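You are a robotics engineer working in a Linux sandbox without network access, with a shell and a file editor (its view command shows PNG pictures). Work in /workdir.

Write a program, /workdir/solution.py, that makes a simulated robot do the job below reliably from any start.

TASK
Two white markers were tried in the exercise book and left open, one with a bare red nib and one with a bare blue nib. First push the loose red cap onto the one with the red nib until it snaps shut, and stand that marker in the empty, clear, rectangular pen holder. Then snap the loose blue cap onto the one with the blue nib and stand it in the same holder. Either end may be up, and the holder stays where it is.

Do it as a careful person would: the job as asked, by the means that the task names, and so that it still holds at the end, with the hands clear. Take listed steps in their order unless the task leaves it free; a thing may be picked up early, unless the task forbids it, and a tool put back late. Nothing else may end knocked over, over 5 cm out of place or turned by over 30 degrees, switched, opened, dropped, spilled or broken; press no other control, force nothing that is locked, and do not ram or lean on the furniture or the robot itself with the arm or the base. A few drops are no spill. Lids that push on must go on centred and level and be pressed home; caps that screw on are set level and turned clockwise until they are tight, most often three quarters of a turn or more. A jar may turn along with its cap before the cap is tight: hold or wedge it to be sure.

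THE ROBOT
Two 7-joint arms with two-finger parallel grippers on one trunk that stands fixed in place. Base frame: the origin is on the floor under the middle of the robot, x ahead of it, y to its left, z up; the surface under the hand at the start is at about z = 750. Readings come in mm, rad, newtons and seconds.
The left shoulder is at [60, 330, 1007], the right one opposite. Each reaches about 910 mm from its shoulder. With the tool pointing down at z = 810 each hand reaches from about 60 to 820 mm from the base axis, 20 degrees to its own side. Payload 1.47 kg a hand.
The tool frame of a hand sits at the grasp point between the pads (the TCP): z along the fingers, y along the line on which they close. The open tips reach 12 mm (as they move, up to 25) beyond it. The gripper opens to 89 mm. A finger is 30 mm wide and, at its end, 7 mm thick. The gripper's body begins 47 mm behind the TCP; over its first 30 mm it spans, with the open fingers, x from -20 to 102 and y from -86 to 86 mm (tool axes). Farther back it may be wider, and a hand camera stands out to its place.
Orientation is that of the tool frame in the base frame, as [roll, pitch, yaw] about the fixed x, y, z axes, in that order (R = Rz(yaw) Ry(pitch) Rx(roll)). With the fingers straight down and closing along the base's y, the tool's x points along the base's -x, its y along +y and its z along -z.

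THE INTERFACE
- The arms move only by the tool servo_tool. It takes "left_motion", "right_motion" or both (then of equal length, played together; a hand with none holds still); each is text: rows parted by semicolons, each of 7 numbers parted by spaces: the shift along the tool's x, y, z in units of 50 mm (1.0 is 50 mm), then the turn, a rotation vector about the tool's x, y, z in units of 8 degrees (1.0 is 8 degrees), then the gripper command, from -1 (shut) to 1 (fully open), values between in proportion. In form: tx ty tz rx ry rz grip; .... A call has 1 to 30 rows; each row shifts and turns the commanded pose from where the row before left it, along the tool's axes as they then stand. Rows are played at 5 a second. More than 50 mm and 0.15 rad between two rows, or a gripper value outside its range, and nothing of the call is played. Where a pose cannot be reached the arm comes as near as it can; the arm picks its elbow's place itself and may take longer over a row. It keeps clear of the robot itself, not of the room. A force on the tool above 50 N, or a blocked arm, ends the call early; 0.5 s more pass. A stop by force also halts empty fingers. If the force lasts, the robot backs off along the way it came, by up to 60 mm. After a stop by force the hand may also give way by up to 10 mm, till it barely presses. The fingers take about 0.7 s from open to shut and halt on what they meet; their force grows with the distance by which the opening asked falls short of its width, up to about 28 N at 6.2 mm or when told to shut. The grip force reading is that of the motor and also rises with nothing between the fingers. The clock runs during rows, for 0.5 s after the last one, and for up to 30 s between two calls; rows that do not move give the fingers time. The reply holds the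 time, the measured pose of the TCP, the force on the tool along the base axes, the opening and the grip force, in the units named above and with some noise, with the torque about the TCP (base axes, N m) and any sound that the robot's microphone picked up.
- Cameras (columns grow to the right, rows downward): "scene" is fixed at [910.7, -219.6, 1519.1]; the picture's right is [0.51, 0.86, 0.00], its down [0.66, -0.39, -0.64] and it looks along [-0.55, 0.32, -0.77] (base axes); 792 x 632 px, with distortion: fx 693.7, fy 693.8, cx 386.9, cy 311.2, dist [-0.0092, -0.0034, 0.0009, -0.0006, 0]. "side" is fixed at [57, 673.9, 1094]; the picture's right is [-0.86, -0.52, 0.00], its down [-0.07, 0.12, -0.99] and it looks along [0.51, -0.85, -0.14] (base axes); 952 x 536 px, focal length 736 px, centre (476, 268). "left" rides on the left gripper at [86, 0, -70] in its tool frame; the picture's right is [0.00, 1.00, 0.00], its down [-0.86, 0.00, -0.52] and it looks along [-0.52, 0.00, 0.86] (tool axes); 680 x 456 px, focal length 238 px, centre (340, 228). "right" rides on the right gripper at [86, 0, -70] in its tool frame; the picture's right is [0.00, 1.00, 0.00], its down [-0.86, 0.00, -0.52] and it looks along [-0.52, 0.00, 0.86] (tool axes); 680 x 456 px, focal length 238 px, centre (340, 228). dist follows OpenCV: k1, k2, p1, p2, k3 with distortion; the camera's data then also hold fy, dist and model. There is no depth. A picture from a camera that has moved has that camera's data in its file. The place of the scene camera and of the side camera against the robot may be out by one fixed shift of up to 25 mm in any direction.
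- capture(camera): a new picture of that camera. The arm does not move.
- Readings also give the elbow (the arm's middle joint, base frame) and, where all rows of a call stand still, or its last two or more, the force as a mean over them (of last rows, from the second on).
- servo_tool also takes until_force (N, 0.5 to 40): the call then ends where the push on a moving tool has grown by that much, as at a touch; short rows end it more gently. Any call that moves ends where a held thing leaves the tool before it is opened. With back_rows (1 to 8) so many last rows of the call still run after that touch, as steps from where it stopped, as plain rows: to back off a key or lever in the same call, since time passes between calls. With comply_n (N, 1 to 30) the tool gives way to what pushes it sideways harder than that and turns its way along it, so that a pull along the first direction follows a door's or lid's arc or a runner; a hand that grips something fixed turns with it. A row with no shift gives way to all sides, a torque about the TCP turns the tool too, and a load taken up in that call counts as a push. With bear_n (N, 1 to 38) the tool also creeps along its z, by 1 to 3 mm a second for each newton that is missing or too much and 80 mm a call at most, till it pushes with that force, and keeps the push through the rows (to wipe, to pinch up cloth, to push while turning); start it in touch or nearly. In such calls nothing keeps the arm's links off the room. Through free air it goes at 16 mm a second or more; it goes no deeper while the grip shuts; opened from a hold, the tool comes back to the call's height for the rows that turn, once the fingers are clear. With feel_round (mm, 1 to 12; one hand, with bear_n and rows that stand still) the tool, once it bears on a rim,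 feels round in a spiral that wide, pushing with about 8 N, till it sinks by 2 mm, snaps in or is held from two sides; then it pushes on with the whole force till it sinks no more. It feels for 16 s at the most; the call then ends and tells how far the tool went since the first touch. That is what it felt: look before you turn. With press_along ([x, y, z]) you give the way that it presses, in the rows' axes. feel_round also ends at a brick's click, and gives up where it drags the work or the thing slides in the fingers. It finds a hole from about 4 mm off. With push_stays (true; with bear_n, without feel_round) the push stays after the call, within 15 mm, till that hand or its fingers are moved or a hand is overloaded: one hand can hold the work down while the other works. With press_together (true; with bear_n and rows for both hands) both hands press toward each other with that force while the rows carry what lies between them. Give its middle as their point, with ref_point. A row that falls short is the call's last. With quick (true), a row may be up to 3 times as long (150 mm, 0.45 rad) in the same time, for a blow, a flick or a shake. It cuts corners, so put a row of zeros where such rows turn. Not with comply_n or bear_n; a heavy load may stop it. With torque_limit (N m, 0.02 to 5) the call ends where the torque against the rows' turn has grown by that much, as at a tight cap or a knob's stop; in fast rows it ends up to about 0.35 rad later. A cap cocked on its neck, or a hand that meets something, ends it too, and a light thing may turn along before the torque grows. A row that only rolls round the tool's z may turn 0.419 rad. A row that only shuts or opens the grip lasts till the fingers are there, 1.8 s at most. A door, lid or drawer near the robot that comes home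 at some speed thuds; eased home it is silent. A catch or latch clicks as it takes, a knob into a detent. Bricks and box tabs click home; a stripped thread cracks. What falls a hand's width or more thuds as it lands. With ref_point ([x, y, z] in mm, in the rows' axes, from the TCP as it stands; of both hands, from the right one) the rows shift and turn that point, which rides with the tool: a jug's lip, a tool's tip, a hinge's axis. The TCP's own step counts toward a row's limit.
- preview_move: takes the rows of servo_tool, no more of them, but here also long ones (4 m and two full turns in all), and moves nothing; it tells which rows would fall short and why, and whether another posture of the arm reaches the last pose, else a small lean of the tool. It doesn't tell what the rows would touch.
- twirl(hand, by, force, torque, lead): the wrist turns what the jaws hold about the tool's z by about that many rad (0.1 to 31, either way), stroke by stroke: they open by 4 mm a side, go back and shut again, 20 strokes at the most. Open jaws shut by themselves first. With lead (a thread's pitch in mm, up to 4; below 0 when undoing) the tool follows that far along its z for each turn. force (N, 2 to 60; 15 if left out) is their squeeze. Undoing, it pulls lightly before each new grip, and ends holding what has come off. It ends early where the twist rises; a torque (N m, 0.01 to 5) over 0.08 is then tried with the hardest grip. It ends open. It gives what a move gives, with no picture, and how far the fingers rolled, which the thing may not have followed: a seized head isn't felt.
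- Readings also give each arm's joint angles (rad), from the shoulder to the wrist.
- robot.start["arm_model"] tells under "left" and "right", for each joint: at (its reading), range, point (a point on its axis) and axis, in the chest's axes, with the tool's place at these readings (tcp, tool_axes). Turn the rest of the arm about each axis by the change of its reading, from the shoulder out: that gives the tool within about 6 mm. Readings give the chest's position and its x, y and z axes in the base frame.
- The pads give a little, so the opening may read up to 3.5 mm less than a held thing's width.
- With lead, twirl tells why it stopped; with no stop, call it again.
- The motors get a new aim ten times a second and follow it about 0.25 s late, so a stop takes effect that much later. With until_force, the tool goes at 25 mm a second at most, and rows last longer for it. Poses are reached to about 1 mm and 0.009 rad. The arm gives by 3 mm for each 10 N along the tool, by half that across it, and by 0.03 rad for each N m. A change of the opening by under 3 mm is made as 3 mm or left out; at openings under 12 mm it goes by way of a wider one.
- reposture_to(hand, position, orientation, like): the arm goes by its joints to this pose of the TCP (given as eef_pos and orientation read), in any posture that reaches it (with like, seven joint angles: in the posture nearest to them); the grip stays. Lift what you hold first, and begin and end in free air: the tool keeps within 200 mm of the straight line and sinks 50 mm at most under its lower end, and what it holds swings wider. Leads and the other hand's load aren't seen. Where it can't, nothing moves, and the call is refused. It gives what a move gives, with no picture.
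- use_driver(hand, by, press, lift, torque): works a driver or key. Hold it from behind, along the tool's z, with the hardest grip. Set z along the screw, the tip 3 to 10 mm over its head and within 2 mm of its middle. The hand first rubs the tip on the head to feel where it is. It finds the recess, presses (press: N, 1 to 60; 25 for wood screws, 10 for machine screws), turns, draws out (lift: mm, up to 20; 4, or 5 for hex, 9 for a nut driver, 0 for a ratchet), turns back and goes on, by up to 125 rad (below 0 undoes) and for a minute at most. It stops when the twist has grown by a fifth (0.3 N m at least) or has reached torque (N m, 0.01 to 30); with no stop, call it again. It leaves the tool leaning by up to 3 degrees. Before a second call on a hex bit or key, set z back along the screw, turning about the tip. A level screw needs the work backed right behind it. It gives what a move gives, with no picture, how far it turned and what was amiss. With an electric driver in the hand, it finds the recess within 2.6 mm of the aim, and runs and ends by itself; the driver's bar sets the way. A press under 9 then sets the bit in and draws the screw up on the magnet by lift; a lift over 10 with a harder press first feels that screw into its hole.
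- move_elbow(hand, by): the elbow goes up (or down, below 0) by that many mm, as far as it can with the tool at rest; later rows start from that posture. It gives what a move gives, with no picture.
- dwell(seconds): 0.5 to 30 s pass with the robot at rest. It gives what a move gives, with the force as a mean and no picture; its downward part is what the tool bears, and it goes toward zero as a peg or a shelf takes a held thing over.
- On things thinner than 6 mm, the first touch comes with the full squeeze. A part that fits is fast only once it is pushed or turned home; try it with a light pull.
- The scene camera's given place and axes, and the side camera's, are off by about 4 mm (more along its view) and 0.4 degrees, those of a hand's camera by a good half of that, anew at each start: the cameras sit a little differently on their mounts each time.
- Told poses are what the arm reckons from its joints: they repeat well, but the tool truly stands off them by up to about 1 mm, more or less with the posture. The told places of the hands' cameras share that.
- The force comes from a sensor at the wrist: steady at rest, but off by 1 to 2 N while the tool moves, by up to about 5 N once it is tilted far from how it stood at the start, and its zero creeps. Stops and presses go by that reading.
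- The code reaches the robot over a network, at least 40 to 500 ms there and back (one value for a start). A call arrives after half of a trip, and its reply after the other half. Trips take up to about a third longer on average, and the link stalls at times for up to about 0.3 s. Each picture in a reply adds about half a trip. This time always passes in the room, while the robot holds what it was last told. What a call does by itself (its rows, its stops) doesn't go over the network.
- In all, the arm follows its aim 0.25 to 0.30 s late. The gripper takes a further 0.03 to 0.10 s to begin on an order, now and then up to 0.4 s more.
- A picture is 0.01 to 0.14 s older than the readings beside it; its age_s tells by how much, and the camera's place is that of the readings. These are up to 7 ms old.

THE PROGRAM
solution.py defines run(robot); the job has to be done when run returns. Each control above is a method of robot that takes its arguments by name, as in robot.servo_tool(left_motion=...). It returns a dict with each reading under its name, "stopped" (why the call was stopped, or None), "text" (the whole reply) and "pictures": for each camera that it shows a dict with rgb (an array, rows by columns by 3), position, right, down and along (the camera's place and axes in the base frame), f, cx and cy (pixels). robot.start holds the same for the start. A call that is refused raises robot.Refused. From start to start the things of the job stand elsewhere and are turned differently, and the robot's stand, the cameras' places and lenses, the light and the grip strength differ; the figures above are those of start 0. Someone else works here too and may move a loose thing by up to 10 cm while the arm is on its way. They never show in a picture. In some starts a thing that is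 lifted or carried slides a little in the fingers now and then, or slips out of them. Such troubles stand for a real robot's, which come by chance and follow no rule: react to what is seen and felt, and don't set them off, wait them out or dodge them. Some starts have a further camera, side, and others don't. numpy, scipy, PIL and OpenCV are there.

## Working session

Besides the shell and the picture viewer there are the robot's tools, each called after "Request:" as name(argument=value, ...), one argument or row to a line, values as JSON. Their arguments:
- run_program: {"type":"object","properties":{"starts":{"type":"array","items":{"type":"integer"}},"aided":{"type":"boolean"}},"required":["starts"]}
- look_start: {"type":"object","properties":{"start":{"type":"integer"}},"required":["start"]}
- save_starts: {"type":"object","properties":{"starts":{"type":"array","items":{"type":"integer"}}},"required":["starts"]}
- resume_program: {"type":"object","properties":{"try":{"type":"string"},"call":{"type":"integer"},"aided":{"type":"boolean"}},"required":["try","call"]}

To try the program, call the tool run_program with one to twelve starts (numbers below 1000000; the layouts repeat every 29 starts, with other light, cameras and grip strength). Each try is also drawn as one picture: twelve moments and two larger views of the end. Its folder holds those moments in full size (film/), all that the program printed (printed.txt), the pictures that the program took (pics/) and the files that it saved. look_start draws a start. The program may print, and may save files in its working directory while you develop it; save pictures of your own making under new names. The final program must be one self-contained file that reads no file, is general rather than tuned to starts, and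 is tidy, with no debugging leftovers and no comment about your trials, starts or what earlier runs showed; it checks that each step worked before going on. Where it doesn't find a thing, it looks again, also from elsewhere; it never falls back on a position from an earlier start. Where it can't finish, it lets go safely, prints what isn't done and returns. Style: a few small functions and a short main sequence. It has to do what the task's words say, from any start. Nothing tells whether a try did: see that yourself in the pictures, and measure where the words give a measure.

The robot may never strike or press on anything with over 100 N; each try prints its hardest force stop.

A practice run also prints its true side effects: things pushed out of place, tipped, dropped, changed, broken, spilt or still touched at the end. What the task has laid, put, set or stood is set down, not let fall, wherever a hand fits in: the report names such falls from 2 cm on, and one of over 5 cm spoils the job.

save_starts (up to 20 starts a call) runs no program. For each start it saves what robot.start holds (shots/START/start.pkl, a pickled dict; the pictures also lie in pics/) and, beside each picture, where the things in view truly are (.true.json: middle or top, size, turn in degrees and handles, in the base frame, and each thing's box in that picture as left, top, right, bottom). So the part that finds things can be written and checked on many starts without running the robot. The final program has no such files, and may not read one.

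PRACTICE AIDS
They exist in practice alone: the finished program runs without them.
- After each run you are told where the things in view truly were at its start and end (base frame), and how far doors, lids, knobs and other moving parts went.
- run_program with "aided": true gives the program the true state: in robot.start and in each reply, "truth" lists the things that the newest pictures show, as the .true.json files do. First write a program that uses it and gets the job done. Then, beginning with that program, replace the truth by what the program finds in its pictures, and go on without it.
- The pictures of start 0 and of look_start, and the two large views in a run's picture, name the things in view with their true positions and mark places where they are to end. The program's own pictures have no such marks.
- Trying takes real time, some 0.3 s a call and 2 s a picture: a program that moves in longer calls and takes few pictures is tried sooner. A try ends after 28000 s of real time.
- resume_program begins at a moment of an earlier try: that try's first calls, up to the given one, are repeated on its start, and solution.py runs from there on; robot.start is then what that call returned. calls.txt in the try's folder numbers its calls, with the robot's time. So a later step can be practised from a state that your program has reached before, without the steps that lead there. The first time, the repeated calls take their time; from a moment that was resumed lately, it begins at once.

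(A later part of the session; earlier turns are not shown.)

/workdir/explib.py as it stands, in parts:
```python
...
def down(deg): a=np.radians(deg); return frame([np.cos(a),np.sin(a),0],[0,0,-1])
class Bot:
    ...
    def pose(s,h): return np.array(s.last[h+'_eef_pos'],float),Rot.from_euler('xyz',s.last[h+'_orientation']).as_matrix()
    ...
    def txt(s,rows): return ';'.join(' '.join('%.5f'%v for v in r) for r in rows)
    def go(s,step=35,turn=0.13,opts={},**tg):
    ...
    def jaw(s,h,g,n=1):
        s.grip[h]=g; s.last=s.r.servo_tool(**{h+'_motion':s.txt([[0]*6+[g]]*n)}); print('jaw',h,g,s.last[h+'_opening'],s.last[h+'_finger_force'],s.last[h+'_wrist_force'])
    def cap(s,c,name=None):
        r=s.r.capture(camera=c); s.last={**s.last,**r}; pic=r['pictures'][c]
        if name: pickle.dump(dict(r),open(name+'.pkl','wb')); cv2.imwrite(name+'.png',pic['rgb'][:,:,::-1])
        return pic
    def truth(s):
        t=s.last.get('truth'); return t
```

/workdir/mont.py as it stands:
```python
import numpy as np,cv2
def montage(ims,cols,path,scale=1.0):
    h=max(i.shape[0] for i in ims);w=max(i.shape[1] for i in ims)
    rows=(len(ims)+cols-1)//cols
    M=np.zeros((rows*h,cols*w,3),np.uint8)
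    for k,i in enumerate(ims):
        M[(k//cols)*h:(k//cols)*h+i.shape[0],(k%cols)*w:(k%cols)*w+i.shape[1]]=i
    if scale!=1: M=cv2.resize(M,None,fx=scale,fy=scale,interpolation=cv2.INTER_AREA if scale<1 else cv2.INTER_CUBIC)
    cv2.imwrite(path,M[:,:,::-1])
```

Request:
run_program(
  starts=[0],
  aided=true,
)

```text
start 0: the program ran to its end; ended at 24 s after 23 calls; force stops 0; side effects: red board marker is still touched; red board marker/cap is still touched; picture: runs/005_start0/film.png
truly, at the start (base frame, mm): red whiteboard marker middle [570.0, -141.0, 758.0], turned 117.0 degrees; pen holder middle [581.0, 85.0, 801.0], turned 178.0 degrees; blue big-tank marker middle [483.0, -70.0, 759.0], turned 86.0 degrees; blue big-tank marker cap middle [480.0, 169.0, 769.0], turned -90.0 degrees; red whiteboard marker cap middle [600.0, 200.0, 768.0], turned -90.0 degrees
truly, at the end (base frame, mm): red whiteboard marker middle [490.0, -43.0, 899.0], turned -120.0 degrees; pen holder middle [581.0, 85.0, 801.0], turned 178.0 degrees; blue big-tank marker middle [483.0, -70.0, 759.0], turned 86.0 degrees; red whiteboard marker cap middle [489.0, -44.0, 1003.0], turned -120.0 degrees; blue big-tank marker cap middle [480.0, 169.0, 769.0], turned -90.0 degrees; right desk drawer middle [579.0, -170.0, 652.0], slid to 0.0 (shut 0.0, open 320.0); exercise book's right page middle [807.0, -40.0, 754.0], its own corners [[694.0, 15.0, 752.0], [711.0, -121.0, 754.0], [920.0, -95.0, 753.0], [902.0, 42.0, 752.0]], 100% lying open; exercise book middle [807.0, -41.0, 752.0], turned -83.0 degrees; exercise book's left page middle [789.0, 99.0, 754.0], its own corners [[677.0, 154.0, 753.0], [694.0, 17.0, 752.0], [902.0, 44.0,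 752.0], [885.0, 180.0, 756.0]], 100% lying open; exercise book cover middle [790.0, 97.0, 752.0], turned to 0.0 degrees (shut 180.0, open 0.0)
truly, parts that move: right desk drawer slides from 0 (shut) to 320 (open) mm: 0 at the start, 0 to 0 on the way, 0 at the end; scale tare key slides from 0 (shut) to 2 (open) mm: -0 at the start, -0 to -0 on the way, -0 at the end; exercise book cover turns from 180 (shut) to 0 (open) degrees: 0 at the start, 0 to 0 on the way, 0 at the end; scale power key slides from 0 (shut) to 2 (open) mm: -0 at the start, -0 to -0 on the way, -0 at the end
661, 1.946, 0.154, 1.033, -1.487] t 3.4 pics []
go left [600. 200. 930.] err [ 0.  -0.9 -0.3] 0.003 F [0.0, 0.1, 0.1] q [0.976, 0.454, -0.876, 1.733, 0.377, 1.134, -0.012] t 6.9 pics []
go left [600. 200. 930.] err [-0.4  0.1  0.1] 0.001 F [0.1, 0.0, -0.2] q [1.157, 0.607, -1.157, 1.717, 0.592, 1.216, 1.422] t 10.1 pics []
go right [ 570. -141.  777.] err [-0.3  0.6 -0.3] 0.003 F [0.2, 0.0, -0.2] q [0.757, 0.559, -0.433, 1.923, 0.34, 0.731, -2.869] t 11.7 pics []
go left [600. 200. 789.] err [0.3 0.2 0.1] 0.002 F [0.3, -0.2, -0.2] q [1.045, 0.798, -0.955, 1.827, 0.798, 0.956, 1.302] t 11.7 pics []
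jaw right -1 15.7 27.6 [0.1, 0.1, 0.1]
jaw left -1 14.9 28.1 [0.1, -0.2, -0.5]
go right [ 540. -200.  900.] err [-0.2 -0.1  0.2] 0.006 F [0.1, -0.2, -0.4] q [1.091, 0.253, -0.878, 2.032, 0.241, 0.965, -1.48] t 17.7 pics []
go left [600. 200. 960.] err [ 1.1 -0.3  0.1] 0.002 F [0.2, -0.3, -0.5] q [1.154, 0.579, -1.173, 1.658, 0.555, 1.283, 1.443] t 17.7 pics []
    red whiteboard marker [540.0, -200.0, 881.0] -7.0 90 [873.0, 889.0]
    blue big-tank marker [483.0, -70.0, 759.0] 86.0 90 [750.0, 768.0]
    red whiteboard marker cap [601.0, 199.0, 939.0] -90.0 0 [921.0, 957.0]
    blue big-tank marker cap [480.0, 169.0, 769.0] -90.0 0 [750.0, 789.0]
    red permanent marker [934.0, -115.0, 758.0] -76.0 90 [750.0, 765.0]
go right [480. -60. 900.] err [ 1.1 -0.5 -0.3] 0.007 F [-0.9, 1.0, -1.2] q [0.962, 0.305, -0.717, 2.641, 2.382, 1.518, -2.82] t 21.1 pics []
go left [ 520.  100. 1030.] err [ 0.1 -0.3 -0.2] 0.009 F [0.0, -0.2, -0.4] q [1.538, 0.323, -1.244, 1.693, 0.307, 1.36, 1.29] t 21.1 pics []
    red whiteboard marker [490.0, -43.0, 899.0] -120.0 0 [829.0, 970.0]
    blue big-tank marker [483.0, -70.0, 759.0] 86.0 90 [750.0, 768.0]
    red whiteboard marker cap [520.0, 99.0, 1008.0] -120.0 0 [990.0, 1026.0]
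    blue big-tank marker cap [480.0, 169.0, 769.0] -90.0 0 [750.0, 789.0]
go left [ 489.5   -43.55 1029.  ] err [-0.   -0.35  0.8 ] 0.010 F [0.6, 0.0, -0.3] q [1.511, 0.524, -1.084, 1.443, 0.463, 1.44, 1.48] t 22.9 pics []
go left [ 489.5   -43.55 1024.  ] err [ 0.3  -0.15  0.1 ] 0.007 F [0.3, -0.1, -0.2] q [1.503, 0.531, -1.075, 1.445, 0.468, 1.44, 1.466] t 23.7 pics []
    red whiteboard marker [490.0, -43.0, 899.0] -120.0 0 [828.0, 970.0]
    blue big-tank marker [483.0, -70.0, 759.0] 86.0 90 [750.0, 768.0]
    red whiteboard marker cap [489.0, -44.0, 1003.0] -120.0 0 [985.0, 1020.0]
    blue big-tank marker cap [480.0, 169.0, 769.0] -90.0 0 [750.0, 789.0]
```

```bash
cd /workdir; python3 -c "
from mont import *
L=lambda n:cv2.imread('runs/005_start0/'+n+'.png')[:,:,::-1]
montage([L(n) for n in ['b_r','b_l','c_r','c_l']],2,'v/m1.png',1.2)
montage([L(n) for n in ['c_s','c_d']]+[cv2.resize(L('b_d')[280:536,130:585],None,fx=2,fy=2,interpolation=cv2.INTER_CUBIC)],2,'v/m2.png',0.9)
"
```

```text
(no output)
```

View /workdir/v/m1.png

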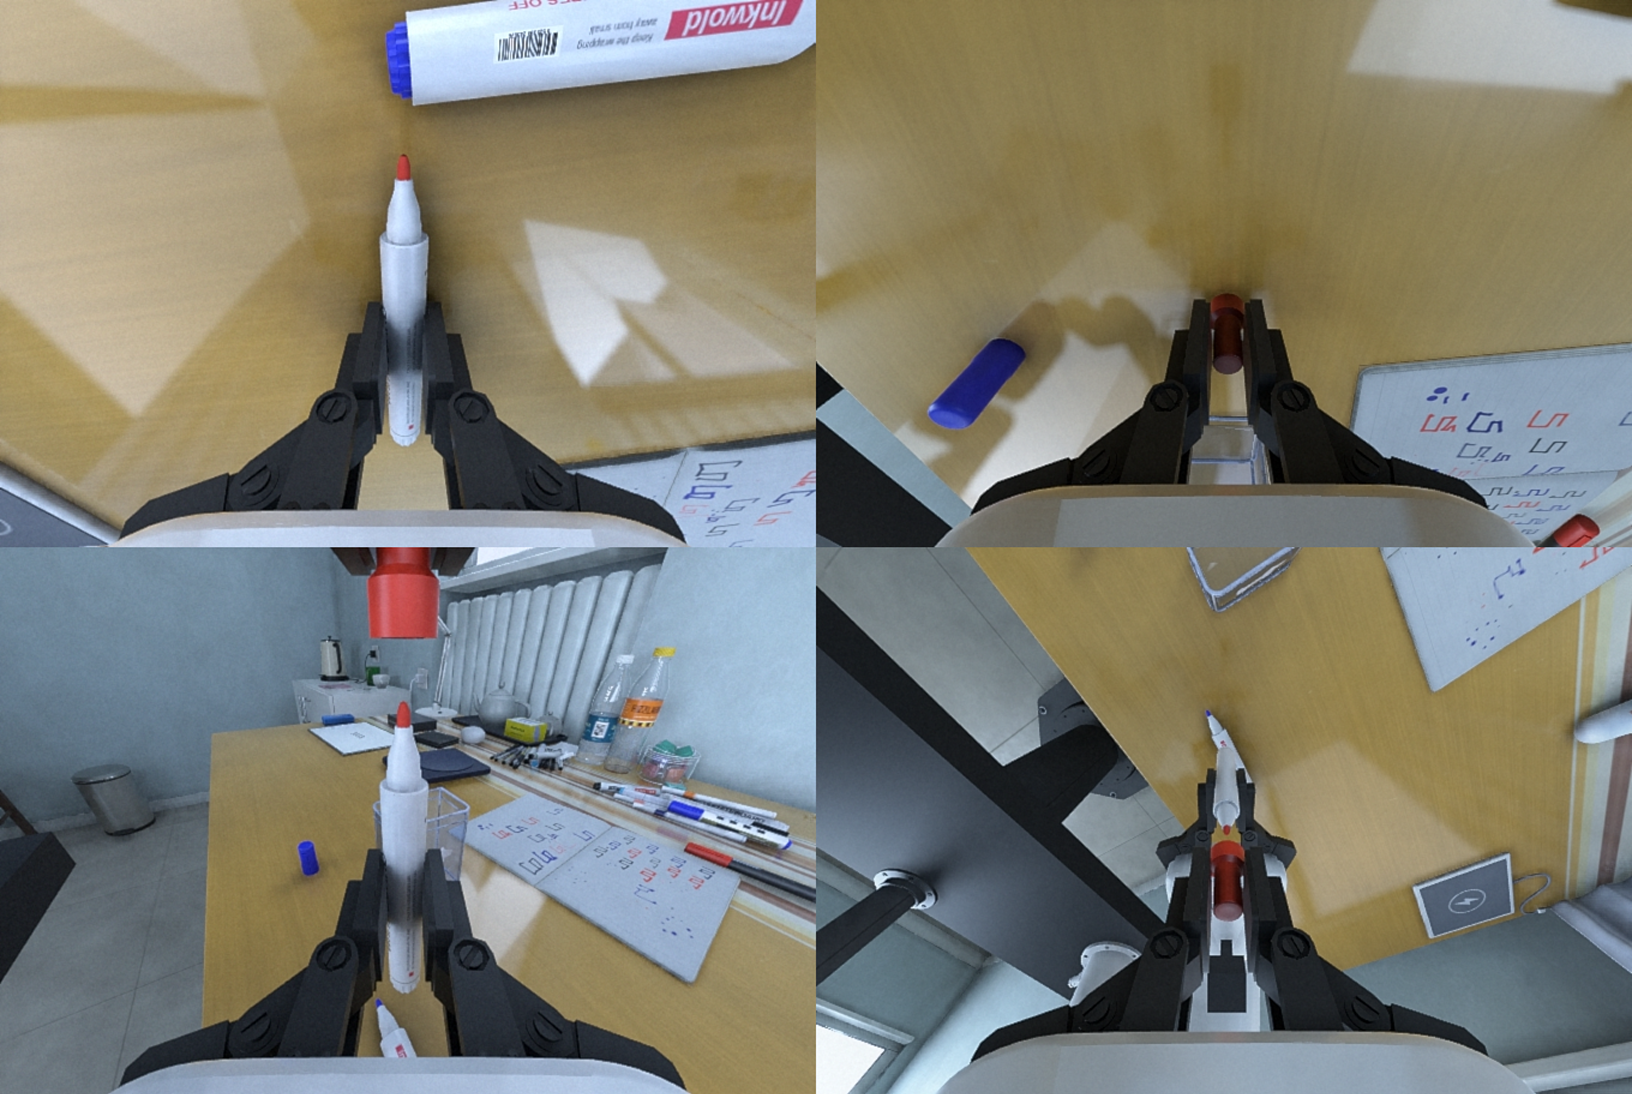

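View /workdir/v/m2.png

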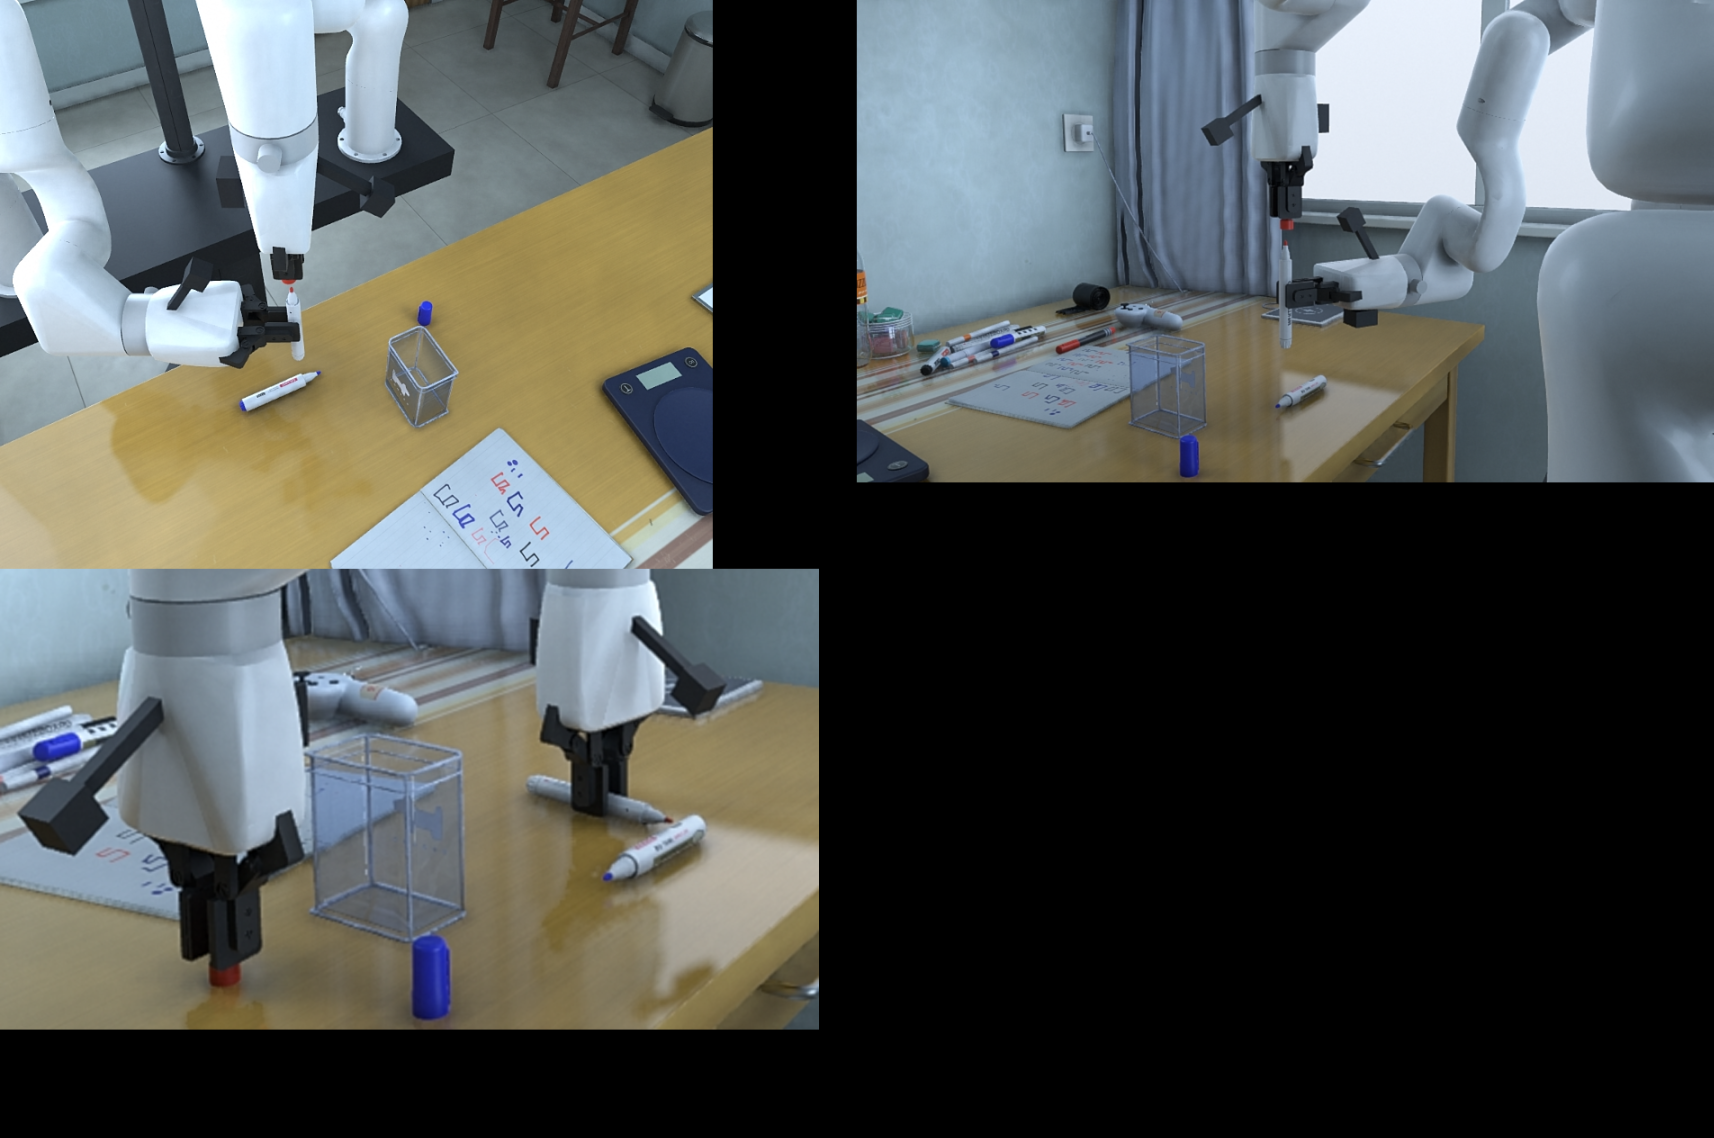

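```bash
cd /workdir; cat > exp.py <<'E'
def show(b,cam='scene'):
    b.cap(cam)
    for t in b.truth():
        if 'red white' in t['name']: print('   ',t['name'],t['centre'],t['yaw'],t['tilt'],t['foot_top_z'])
def run(robot):
    b=Bot(robot)
    def step(dz,still=2,**o):
        b.last=robot.servo_tool(left_motion=b.txt([[0,0,dz/50,0,0,0,-1]]+[[0]*6+[-1]]*still),**o)
        L=b.last
        extra=[l for l in L['text'].split('\n') if not l.startswith(('left','right','chest','clock'))]
        print(L['left_eef_pos'],L['right_eef_pos'],L['left_wrist_force'],L['right_wrist_force'],L['left_opening'],L['right_opening'],L['stopped'],extra)
    step(15); step(10); step(5)
    for i in range(14):
        step(1.5)
        if i%4==1: show(b)
        if abs(b.last['left_wrist_force'][2])>38: break
    show(b); b.cap('right','d_r'); b.cap('left','d_l')
    print(b.last.keys())
E
cat explib.py exp.py > solution.py
```

```text
(no output)
```

Request:
resume_program(
  try="runs/005_start0",
  call=23,
  aided=true,
)

```text
start 0: the program ran to its end; ended at 46 s after 24 calls; force stops 0; side effects: red board marker is still touched; red board marker/cap is still touched; picture: runs/006_start0/film.png
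truly, at the start (base frame, mm): red whiteboard marker middle [570.0, -141.0, 758.0], turned 117.0 degrees; pen holder middle [581.0, 85.0, 801.0], turned 178.0 degrees; blue big-tank marker middle [483.0, -70.0, 759.0], turned 86.0 degrees; blue big-tank marker cap middle [480.0, 169.0, 769.0], turned -90.0 degrees; red whiteboard marker cap middle [600.0, 200.0, 768.0], turned -90.0 degrees
truly, at the end (base frame, mm): red whiteboard marker middle [490.0, -44.0, 896.0], turned -120.0 degrees; pen holder middle [581.0, 85.0, 801.0], turned 178.0 degrees; blue big-tank marker middle [483.0, -70.0, 759.0], turned 86.0 degrees; red whiteboard marker cap middle [490.0, -45.0, 960.0], turned -121.0 degrees; blue big-tank marker cap middle [480.0, 169.0, 769.0], turned -90.0 degrees; right desk drawer middle [579.0, -170.0, 652.0], slid to 0.0 (shut 0.0, open 320.0); exercise book's right page middle [807.0, -40.0, 754.0], its own corners [[694.0, 15.0, 752.0], [711.0, -121.0, 754.0], [920.0, -95.0, 753.0], [902.0, 42.0, 752.0]], 100% lying open; exercise book middle [807.0, -41.0, 752.0], turned -83.0 degrees; exercise book's left page middle [789.0, 99.0, 754.0], its own corners [[677.0, 154.0, 753.0], [694.0, 17.0, 752.0], [902.0, 44.0, 752.0], [885.0, 180.0, 756.0]], 100% lying open; exercise book cover middle [790.0, 97.0, 752.0], turned to 0.0 degrees (shut 180.0, open 0.0)
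truly, parts that move: right desk drawer slides from 0 (shut) to 320 (open) mm: 0 at the start, 0 to 0 on the way, 0 at the end; scale tare key slides from 0 (shut) to 2 (open) mm: -0 at the start, -0 to -0 on the way, -0 at the end; exercise book cover turns from 180 (shut) to 0 (open) degrees: 0 at the start, 0 to 0 on the way, 0 at the end; scale power key slides from 0 (shut) to 2 (open) mm: -0 at the start, -0 to -0 on the way, -0 at the end
9.5, -43.9, 991.3] [480.6, -60.2, 899.2] [0.3, 0.0, 0.0] [-0.9, 0.1, -1.2] 14.9 15.7 None []
    red whiteboard marker [490.0, -43.0, 899.0] -120.0 0 [828.0, 970.0]
    red whiteboard marker cap [489.0, -45.0, 970.0] -120.0 0 [952.0, 988.0]
[489.6, -43.8, 989.3] [480.6, -60.3, 899.2] [0.5, 0.1, -0.2] [-1.0, 0.0, -1.3] 14.9 15.7 None []
[489.6, -43.9, 988.2] [480.6, -60.3, 899.2] [0.4, 0.1, -0.1] [-1.1, 0.1, -1.3] 14.9 15.7 None []
[489.5, -43.7, 986.1] [480.6, -60.3, 899.3] [0.6, 0.3, -0.4] [-0.7, 0.1, -1.0] 14.9 15.7 None []
[489.7, -43.7, 985.7] [480.6, -60.3, 899.0] [0.3, 0.1, 0.4] [-0.6, 0.0, -1.8] 14.9 15.7 None []
    red whiteboard marker [490.0, -43.0, 899.0] -120.0 0 [828.0, 969.0]
    red whiteboard marker cap [489.0, -44.0, 964.0] -121.0 6 [945.0, 983.0]
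[490.2, -43.6, 984.9] [480.5, -60.2, 898.5] [-0.1, 0.2, 2.5] [-0.4, 0.3, -4.0] 14.9 15.7 None []
[490.2, -43.7, 984.0] [480.6, -60.3, 898.3] [-0.5, 0.4, 4.3] [0.0, -0.1, -5.5] 14.9 15.7 None []
[490.0, -43.4, 983.6] [480.6, -60.1, 897.8] [-0.2, 0.0, 6.1] [-0.2, 0.2, -7.3] 14.9 15.7 None []
[490.2, -43.8, 983.3] [480.7, -60.3, 897.6] [-0.9, 0.5, 7.3] [0.2, -0.4, -8.8] 14.9 15.7 None []
    red whiteboard marker [490.0, -44.0, 897.0] -120.0 0 [827.0, 968.0]
    red whiteboard marker cap [490.0, -45.0, 962.0] -121.0 5 [943.0, 981.0]
[490.3, -43.4, 982.9] [480.7, -60.2, 897.3] [-1.0, 0.1, 9.0] [0.6, -0.2, -10.4] 14.9 15.7 None []
[490.1, -43.7, 982.8] [480.5, -60.4, 897.2] [-1.2, 0.9, 10.6] [0.6, -0.8, -12.0] 14.9 15.7 None []
[490.7, -43.4, 982.3] [480.8, -60.4, 897.0] [-1.7, 1.2, 12.7] [1.4, -1.1, -14.0] 14.9 15.7 None []
[491.1, -44.1, 981.3] [480.6, -61.1, 896.2] [-2.3, 1.4, 13.7] [1.8, -1.6, -15.1] 14.9 15.7 None []
    red whiteboard marker [490.0, -44.0, 896.0] -120.0 0 [825.0, 966.0]
    red whiteboard marker cap [490.0, -45.0, 960.0] -121.0 5 [941.0, 978.0]
    red whiteboard marker [490.0, -44.0, 896.0] -120.0 0 [825.0, 966.0]
    red whiteboard marker cap [490.0, -45.0, 960.0] -121.0 5 [941.0, 978.0]
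dict_keys(['stopped', 'text', 'clock', 'left_eef_pos', 'left_orientation', 'left_wrist_force', 'left_mean force', 'left_wrist_torque', 'left_opening', 'left_finger_force', 'left_joint angles', 'left_elbow', 'right_eef_pos', 'right_orientation', 'right_wrist_force', 'right_mean force', 'right_wrist_torque', 'right_opening', 'right_finger_force', 'right_joint angles', 'right_elbow', "left joints allow a turn about the tool's z of", 'chest position', 'chest axes', 'truth', 'pictures', 'taken'])
```

```bash
cd /workdir; head -8 runs/006_start0/printed.txt; python3 -c "
from mont import *
L=lambda n:cv2.imread('runs/006_start0/'+n+'.png')[:,:,::-1]
montage([L('d_r')[0:300,240:440],L('d_l')[150:450,240:440]],2,'v/m1.png',3)
"
```

```text
[489.4, -44.0, 1008.8] [480.7, -60.2, 899.2] [0.3, -0.2, -0.3] [-0.6, 0.2, -0.9] 14.9 15.7 None []
[489.6, -43.5, 998.8] [480.7, -60.2, 899.2] [0.0, -0.2, 0.0] [-0.3, 0.5, -1.0] 14.9 15.7 None []
[489.2, -44.1, 993.3] [480.7, -60.2, 899.2] [0.4, -0.2, -0.2] [-0.4, 0.3, -0.9] 14.9 15.7 None []
[489.3, -43.9, 992.4] [480.6, -60.2, 899.2] [0.3, -0.2, 0.1] [-0.8, 0.4, -1.2] 14.9 15.7 None []
[489.5, -43.9, 991.3] [480.6, -60.2, 899.2] [0.3, 0.0, 0.0] [-0.9, 0.1, -1.2] 14.9 15.7 None []
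    red whiteboard marker [490.0, -43.0, 899.0] -120.0 0 [828.0, 970.0]
    red whiteboard marker cap [489.0, -45.0, 970.0] -120.0 0 [952.0, 988.0]
[489.6, -43.8, 989.3] [480.6, -60.3, 899.2] [0.5, 0.1, -0.2] [-1.0, 0.0, -1.3] 14.9 15.7 None []
```

View /workdir/v/m1.png

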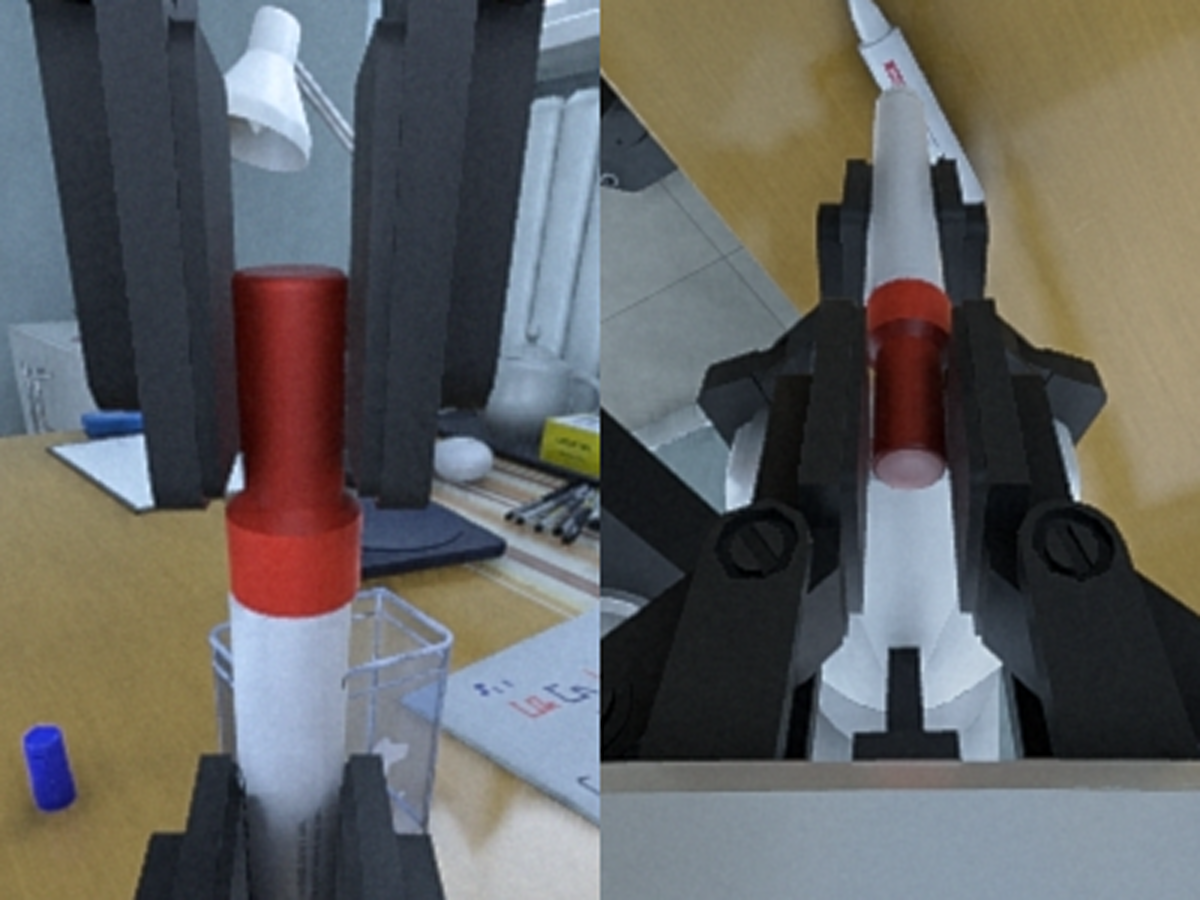

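```bash
cd /workdir; cat > exp.py <<'E'
def show(b,cam='scene'):
    b.cap(cam)
    for t in b.truth():
        if 'red white' in t['name']: print('   ',t['name'],t['centre'],t['yaw'],t['tilt'],t['foot_top_z'])
def run(robot):
    b=Bot(robot)
    def step(dz,still=2,**o):
        b.last=robot.servo_tool(left_motion=b.txt([[0,0,dz/50,0,0,0,-1]]+[[0]*6+[-1]]*still),**o)
        L=b.last
        extra=[l for l in L['text'].split('\n') if not l.startswith(('left','right','chest','clock'))]
        print(L['left_eef_pos'],L['right_eef_pos'],L['left_wrist_force'],L['right_wrist_force'],L['left_opening'],L['right_opening'],L['stopped'],extra)
    for i in range(14):
        step(2)
        if i%4==1: show(b)
        if abs(b.last['left_wrist_force'][2])>38: break
    show(b); b.cap('right','d_r'); b.cap('left','d_l')
    for i in range(10): step(-2)
    show(b); b.cap('right','e_r'); b.cap('left','e_l')
E
cat explib.py exp.py > solution.py; tail -2 runs/006_start0/calls.txt
```

```text
46 45.7 s capture
47 45.8 s capture
```

Request:
resume_program(
  try="runs/006_start0",
  call=47,
  aided=true,
)

```text
start 0: the program ran to its end; ended at 76 s after 34 calls; force stops 0; side effects: red board marker is still touched; red board marker/cap is still touched; picture: runs/007_start0/film.png
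truly, at the start (base frame, mm): red whiteboard marker middle [570.0, -141.0, 758.0], turned 117.0 degrees; pen holder middle [581.0, 85.0, 801.0], turned 178.0 degrees; blue big-tank marker middle [483.0, -70.0, 759.0], turned 86.0 degrees; blue big-tank marker cap middle [480.0, 169.0, 769.0], turned -90.0 degrees; red whiteboard marker cap middle [600.0, 200.0, 768.0], turned -90.0 degrees
truly, at the end (base frame, mm): red whiteboard marker middle [490.0, -44.0, 898.0], turned -120.0 degrees; pen holder middle [581.0, 85.0, 801.0], turned 178.0 degrees; blue big-tank marker middle [483.0, -70.0, 759.0], turned 86.0 degrees; red whiteboard marker cap middle [490.0, -43.0, 961.0], turned -125.0 degrees; blue big-tank marker cap middle [480.0, 169.0, 769.0], turned -90.0 degrees; right desk drawer middle [579.0, -170.0, 652.0], slid to 0.0 (shut 0.0, open 320.0); exercise book's right page middle [807.0, -40.0, 754.0], its own corners [[694.0, 15.0, 752.0], [711.0, -121.0, 754.0], [920.0, -95.0, 753.0], [902.0, 42.0, 752.0]], 100% lying open; exercise book middle [807.0, -41.0, 752.0], turned -83.0 degrees; exercise book's left page middle [789.0, 99.0, 754.0], its own corners [[677.0, 154.0, 753.0], [694.0, 17.0, 752.0], [902.0, 44.0, 752.0], [885.0, 180.0, 756.0]], 100% lying open; exercise book cover middle [790.0, 97.0, 752.0], turned to 0.0 degrees (shut 180.0, open 0.0)
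truly, parts that move: right desk drawer slides from 0 (shut) to 320 (open) mm: 0 at the start, 0 to 0 on the way, 0 at the end; exercise book cover turns from 180 (shut) to 0 (open) degrees: 0 at the start, 0 to 0 on the way, 0 at the end
marker [489.0, -46.0, 891.0] -120.0 1 [821.0, 962.0]
    red whiteboard marker cap [491.0, -45.0, 955.0] -124.0 1 [936.0, 973.0]
[491.8, -44.5, 972.9] [480.1, -62.7, 892.1] [-3.3, 2.5, 21.4] [2.6, -2.0, -22.7] 15.1 15.7 None []
[491.2, -44.5, 971.3] [479.8, -62.4, 891.4] [-3.2, 2.4, 22.6] [2.6, -2.2, -24.4] 15.1 15.7 None []
[491.7, -44.6, 968.7] [480.1, -62.5, 891.8] [-3.3, 2.5, 22.1] [2.7, -2.3, -23.4] 15.7 15.7 None []
[491.3, -44.3, 967.1] [479.9, -62.4, 892.2] [-3.4, 1.7, 21.4] [2.8, -2.1, -23.0] 15.9 15.7 None []
    red whiteboard marker [490.0, -46.0, 891.0] -120.0 1 [821.0, 962.0]
    red whiteboard marker cap [492.0, -45.0, 954.0] -125.0 1 [936.0, 973.0]
[491.7, -44.6, 964.3] [480.2, -62.4, 892.3] [-4.2, 1.7, 21.5] [3.8, -2.1, -22.7] 15.9 15.7 None []
[491.1, -44.5, 962.2] [479.9, -62.2, 892.4] [-3.2, 1.6, 21.4] [3.1, -1.9, -22.5] 16.5 15.7 None []
[491.3, -44.7, 961.0] [480.1, -62.6, 891.8] [-4.2, 1.7, 22.7] [3.7, -1.6, -24.0] 16.5 15.7 None []
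[491.2, -44.5, 960.0] [480.0, -62.6, 890.6] [-4.5, 1.9, 24.2] [4.0, -1.6, -25.7] 16.5 15.7 None []
    red whiteboard marker [490.0, -46.0, 890.0] -120.0 2 [819.0, 961.0]
    red whiteboard marker cap [492.0, -45.0, 953.0] -125.0 1 [935.0, 971.0]
    red whiteboard marker [490.0, -46.0, 890.0] -120.0 2 [819.0, 961.0]
    red whiteboard marker cap [492.0, -45.0, 953.0] -125.0 1 [935.0, 971.0]
[491.7, -45.0, 960.9] [480.3, -62.7, 891.6] [-4.5, 1.8, 22.7] [4.1, -2.0, -24.1] 16.5 15.7 None []
[491.2, -44.2, 961.7] [480.1, -62.0, 892.6] [-3.1, 1.7, 20.9] [3.1, -1.7, -22.2] 16.5 15.7 None []
[491.4, -44.3, 962.6] [480.4, -62.0, 893.3] [-3.2, 1.5, 19.3] [3.2, -1.5, -20.5] 16.5 15.7 None []
[491.4, -44.4, 963.4] [480.4, -62.0, 894.3] [-2.8, 2.2, 17.9] [2.2, -2.0, -19.2] 16.5 15.7 None []
[491.2, -44.0, 964.5] [480.5, -61.4, 895.3] [-2.0, 1.7, 15.9] [1.7, -1.8, -17.4] 16.5 15.7 None []
[491.2, -43.9, 965.6] [480.3, -61.1, 896.1] [-1.8, 1.6, 14.1] [1.3, -1.5, -15.7] 16.5 15.7 None []
[491.1, -43.1, 966.4] [480.5, -60.6, 897.0] [-1.0, 1.2, 12.5] [0.7, -1.5, -13.7] 16.5 15.7 None []
[491.4, -43.4, 966.8] [481.0, -60.5, 897.5] [-1.2, 1.1, 10.1] [0.7, -1.4, -11.3] 16.5 15.7 None []
[490.4, -43.3, 967.8] [480.9, -60.5, 897.7] [-1.2, 1.0, 8.0] [0.3, -1.4, -9.5] 16.5 15.7 None []
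[490.2, -43.3, 968.3] [480.6, -60.3, 898.3] [-0.6, 0.9, 5.7] [-0.1, -1.2, -7.3] 16.5 15.7 None []
    red whiteboard marker [490.0, -44.0, 898.0] -120.0 0 [827.0, 968.0]
    red whiteboard marker cap [490.0, -43.0, 961.0] -125.0 0 [943.0, 979.0]
```

```bash
cd /workdir; head -12 runs/007_start0/printed.txt; python3 -c "
from mont import *
L=lambda n:cv2.imread('runs/007_start0/'+n+'.png')[:,:,::-1]
montage([L('e_r')[0:300,240:440],L('e_l')[150:450,240:440]],2,'v/m1.png',3)
"
```

```text
[491.3, -42.9, 979.9] [480.4, -60.9, 896.3] [-1.1, 1.5, 14.1] [0.9, -1.2, -15.8] 14.9 15.7 None ['heard: snap']
[491.6, -43.3, 979.0] [480.5, -61.4, 895.4] [-2.3, 1.8, 15.9] [1.5, -1.6, -17.4] 14.9 15.7 None []
    red whiteboard marker [490.0, -45.0, 895.0] -120.0 1 [824.0, 965.0]
    red whiteboard marker cap [491.0, -44.0, 958.0] -124.0 1 [940.0, 976.0]
[491.6, -43.5, 977.9] [480.2, -61.5, 894.4] [-2.1, 1.5, 17.5] [1.9, -1.4, -18.9] 14.9 15.7 None []
[491.9, -43.9, 977.1] [480.2, -61.8, 893.5] [-2.8, 1.8, 19.1] [2.3, -1.7, -20.3] 14.9 15.7 None []
[491.8, -44.1, 976.0] [480.2, -62.4, 892.6] [-3.2, 2.1, 20.8] [2.7, -1.8, -22.2] 14.9 15.7 None []
[491.4, -44.1, 974.4] [479.8, -62.5, 892.1] [-2.8, 2.1, 21.3] [2.3, -1.7, -22.7] 14.9 15.7 None []
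    red whiteboard marker [489.0, -46.0, 891.0] -120.0 1 [821.0, 962.0]
    red whiteboard marker cap [491.0, -45.0, 955.0] -124.0 1 [936.0, 973.0]
[491.8, -44.5, 972.9] [480.1, -62.7, 892.1] [-3.3, 2.5, 21.4] [2.6, -2.0, -22.7] 15.1 15.7 None []
[491.2, -44.5, 971.3] [479.8, -62.4, 891.4] [-3.2, 2.4, 22.6] [2.6, -2.2, -24.4] 15.1 15.7 None []
```

View /workdir/v/m1.png

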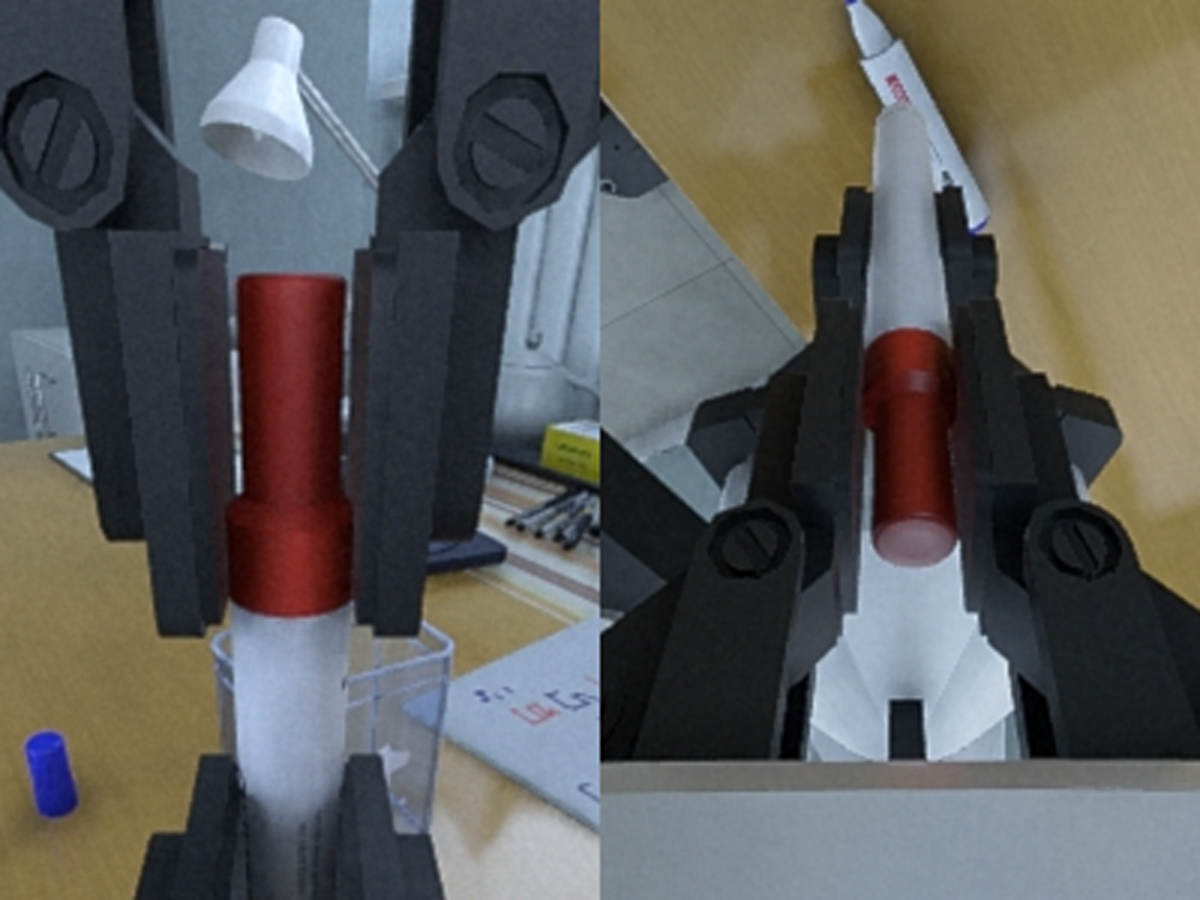

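```bash
cd /workdir; cat > exp.py <<'E'
def show(b,cam='scene'):
    b.cap(cam)
    for t in b.truth():
        if 'red white' in t['name']: print('   ',t['name'],t['centre'],t['yaw'],t['tilt'],t['foot_top_z'])
def run(robot):
    b=Bot(robot)
    def step(dz,still=2,**o):
        b.last=robot.servo_tool(left_motion=b.txt([[0,0,dz/50,0,0,0,-1]]+[[0]*6+[-1]]*still),**o)
        L=b.last
        extra=[l for l in L['text'].split('\n') if not l.startswith(('left','right','chest','clock'))]
        print(L['left_eef_pos'],L['right_eef_pos'],L['left_wrist_force'],L['right_wrist_force'],L['left_opening'],L['right_opening'],L['stopped'],extra)
    b.jaw('left',0)
    p,R=b.pose('left'); b.go(left=(p+[0,0,50],None)); b.jaw('left',-1)
    step(20,0,until_force=3)
    b.cap('right','f_r')
    for i in range(12):
        step(4)
        if abs(b.last['left_wrist_force'][2])>38: break
    show(b)
    step(-49); step(-30)
    r=robot.preview_move(left_motion='0 0 -1 0 0 0 1; 0 0 0 0 0 -30 1; 20 0 0 0 0 0 1')
    print({k:v for k,v in r.items() if k not in('pictures','truth')})
    b.go(right=([400,-250,950],None))
    n=0
    for yaw in (59+90,59):
      b.go(left=([330,250,1030],down(yaw if yaw==59 else 59))) if yaw==59 else b.go(left=([330,250,1030],down(329)))
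      for g in (-1,-0.6,-0.2,1):
        b.jaw('left',g); b.cap('side','g%d'%n); b.cap('left','h%d'%n); n+=1
E
cat explib.py exp.py > solution.py; tail -1 runs/007_start0/calls.txt
```

```text
81 76.3 s capture
```

Request:
resume_program(
  try="runs/007_start0",
  call=81,
  aided=true,
)

```text
start 0: the program ran to its end; ended at 118 s after 48 calls; force stops 0; side effects: red board marker is still touched; picture: runs/008_start0/film.png
truly, at the start (base frame, mm): red whiteboard marker middle [570.0, -141.0, 758.0], turned 117.0 degrees; pen holder middle [581.0, 85.0, 801.0], turned 178.0 degrees; blue big-tank marker middle [483.0, -70.0, 759.0], turned 86.0 degrees; blue big-tank marker cap middle [480.0, 169.0, 769.0], turned -90.0 degrees; red whiteboard marker cap middle [600.0, 200.0, 768.0], turned -90.0 degrees
truly, at the end (base frame, mm): red whiteboard marker middle [409.0, -233.0, 933.0], turned -120.0 degrees; pen holder middle [581.0, 85.0, 801.0], turned 178.0 degrees; blue big-tank marker middle [483.0, -70.0, 759.0], turned 86.0 degrees; red whiteboard marker cap middle [410.0, -232.0, 997.0], turned -124.0 degrees; blue big-tank marker cap middle [480.0, 169.0, 769.0], turned -90.0 degrees; right desk drawer middle [579.0, -170.0, 652.0], slid to 0.0 (shut 0.0, open 320.0); charging pad middle [700.0, -485.0, 754.0], turned -90.0 degrees
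truly, parts that move: right desk drawer slides from 0 (shut) to 320 (open) mm: 0 at the start, 0 to 0 on the way, 0 at the end; exercise book cover turns from 180 (shut) to 0 (open) degrees: 0 at the start, 0 to 0 on the way, 0 at the end
, 0.2, 8.7] [0.8, -0.2, -9.9] 0.0 15.7 None []
[490.6, -44.1, 1000.2] [480.7, -61.2, 895.3] [-1.8, 0.9, 13.0] [1.7, -0.8, -14.3] 0.0 15.7 None []
[490.3, -44.1, 998.3] [480.3, -61.1, 893.4] [-2.1, 1.2, 16.2] [2.3, -0.6, -17.7] 0.0 15.7 None []
[490.8, -44.7, 996.4] [480.2, -62.0, 891.5] [-3.1, 1.0, 18.9] [2.9, -1.2, -20.8] 0.0 15.7 None []
[490.8, -44.7, 994.3] [479.7, -62.6, 890.0] [-4.0, 1.1, 22.5] [3.7, -1.1, -24.4] 0.0 15.7 None []
[491.4, -45.3, 992.7] [479.2, -63.3, 888.0] [-4.5, 1.4, 25.8] [4.1, -1.6, -27.1] 0.0 15.9 None []
[491.5, -46.0, 990.4] [479.1, -63.9, 886.3] [-4.8, 1.9, 28.9] [4.5, -1.8, -30.4] 0.0 15.9 None []
[491.7, -45.7, 986.3] [479.1, -64.1, 886.5] [-4.6, 2.2, 28.5] [4.3, -2.4, -30.3] 0.0 15.9 None []
[491.8, -45.2, 982.2] [479.1, -64.0, 886.3] [-4.9, 1.9, 28.9] [4.4, -1.8, -30.4] 0.0 15.9 None []
[491.5, -45.8, 978.6] [479.3, -64.2, 886.4] [-4.8, 2.3, 28.5] [4.9, -2.5, -30.3] 0.0 15.9 None []
[491.5, -45.7, 974.0] [479.4, -64.3, 887.0] [-4.3, 2.5, 27.7] [4.5, -2.6, -29.7] 0.0 15.9 None []
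    red whiteboard marker [489.0, -48.0, 869.0] -120.0 3 [798.0, 939.0]
    red whiteboard marker cap [491.0, -46.0, 932.0] -125.0 3 [914.0, 950.0]
[489.0, -43.4, 1004.5] [480.8, -60.1, 898.8] [0.2, -0.2, -0.5] [-0.5, 0.2, -1.0] 0.0 15.7 None []
[489.3, -43.4, 1034.5] [480.7, -60.4, 897.8] [0.3, -0.3, -0.5] [-0.6, 0.1, -1.3] 0.0 15.7 None []
{'stopped': None, 'text': 'left hand would fall short: row 2, 3 (row 2: joint 7 at its end (1 is at the shoulder); short by 0.0 mm and 2.286 rad; no clear posture reaches the last pose from here)', 'left hand would fall short': 'row 2, 3 (row 2: joint 7 at its end (1 is at the shoulder); short by 0.0 mm and 2.286 rad; no clear posture reaches the last pose from here)'}
go right [ 400. -250.  950.] err [-1.   0.5  1.3] 0.002 F [-0.3, 0.4, -1.3] q [0.548, -0.281, -1.107, 2.861, 1.452, 1.349, -2.723] t 100.5 pics []
go left [ 330.  250. 1030.] err [-1.  -1.  -0.7] 0.009 F [-0.1, -0.6, -0.6] q [1.503, -1.107, -0.726, 2.402, -0.649, 1.688, 0.49] t 103.7 pics []
jaw left -1 0.0 15.3 [0.3, -0.2, -0.6]
jaw left -0.6 18.1 0.1 [0.4, -0.3, -0.6]
jaw left -0.2 35.9 0.1 [0.2, -0.4, -0.6]
jaw left 1 88.8 0.0 [0.3, -0.3, -0.5]
go left [ 330.  250. 1030.] err [-0.2  0.7 -0.3] 0.004 F [0.4, -0.3, -0.4] q [1.084, -0.845, -0.55, 2.429, -0.405, 1.491, 1.761] t 112.1 pics []
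jaw left -1 0.0 22.7 [0.4, -0.4, -0.7]
jaw left -0.6 18.1 0.0 [0.1, -0.3, -0.6]
jaw left -0.2 35.9 0.1 [0.1, -0.3, -0.5]
jaw left 1 88.8 0.1 [0.3, -0.3, -0.8]
```

```bash
cd /workdir; cat > grid.py <<'E'
from explib import *; from mont import *
def project(pic,P):
    d=np.asarray(P,float)-pic['position']; z=d@pic['along']
    return np.stack([pic['cx']+pic['f']*(d@pic['right'])/z,pic['cy']+pic['f']*(d@pic['down'])/z],-1)
ims=[]
for n in (0,1,2,3,5):
    r=pickle.load(open(f'runs/008_start0/g{n}.pkl','rb')); pic=r['pictures']['side']
    p=np.array(r['left_eef_pos']); R=Rot.from_euler('xyz',r['left_orientation']).as_matrix()
    ax=R[:,1] if abs(R[:,1]@pic['right'])>0.7 else R[:,0]
    u,w=np.meshgrid(np.arange(-115,115,1/2.6),np.arange(-190,40,1/2.6))
    uv=project(pic,p+u[...,None]*ax+w[...,None]*R[:,2]).astype(np.float32)
    im=cv2.remap(pic['rgb'],uv[...,0],uv[...,1],cv2.INTER_CUBIC)
    im=(255*(im/255.)**0.6).astype(np.uint8)
    for k in range(-180,120,20):
        c=(255,0,0) if k==0 else (255,255,0)
        if k>=-115: cv2.line(im,(int((k+115)*2.6),0),(int((k+115)*2.6),700),c,1)
        if k<40: cv2.line(im,(0,int((k+190)*2.6)),(700,int((k+190)*2.6)),c,1)
    ims.append(im)
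montage(ims,3,'v/m1.png')
E
python3 grid.py
```

```text
Traceback (most recent call last):
  File "/workdir/grid.py", line 8, in <module>
    p=np.array(r['left_eef_pos']); R=Rot.from_euler('xyz',r['left_orientation']).as_matrix()
               ~^^^^^^^^^^^^^^^^
KeyError: 'left_eef_pos'
```

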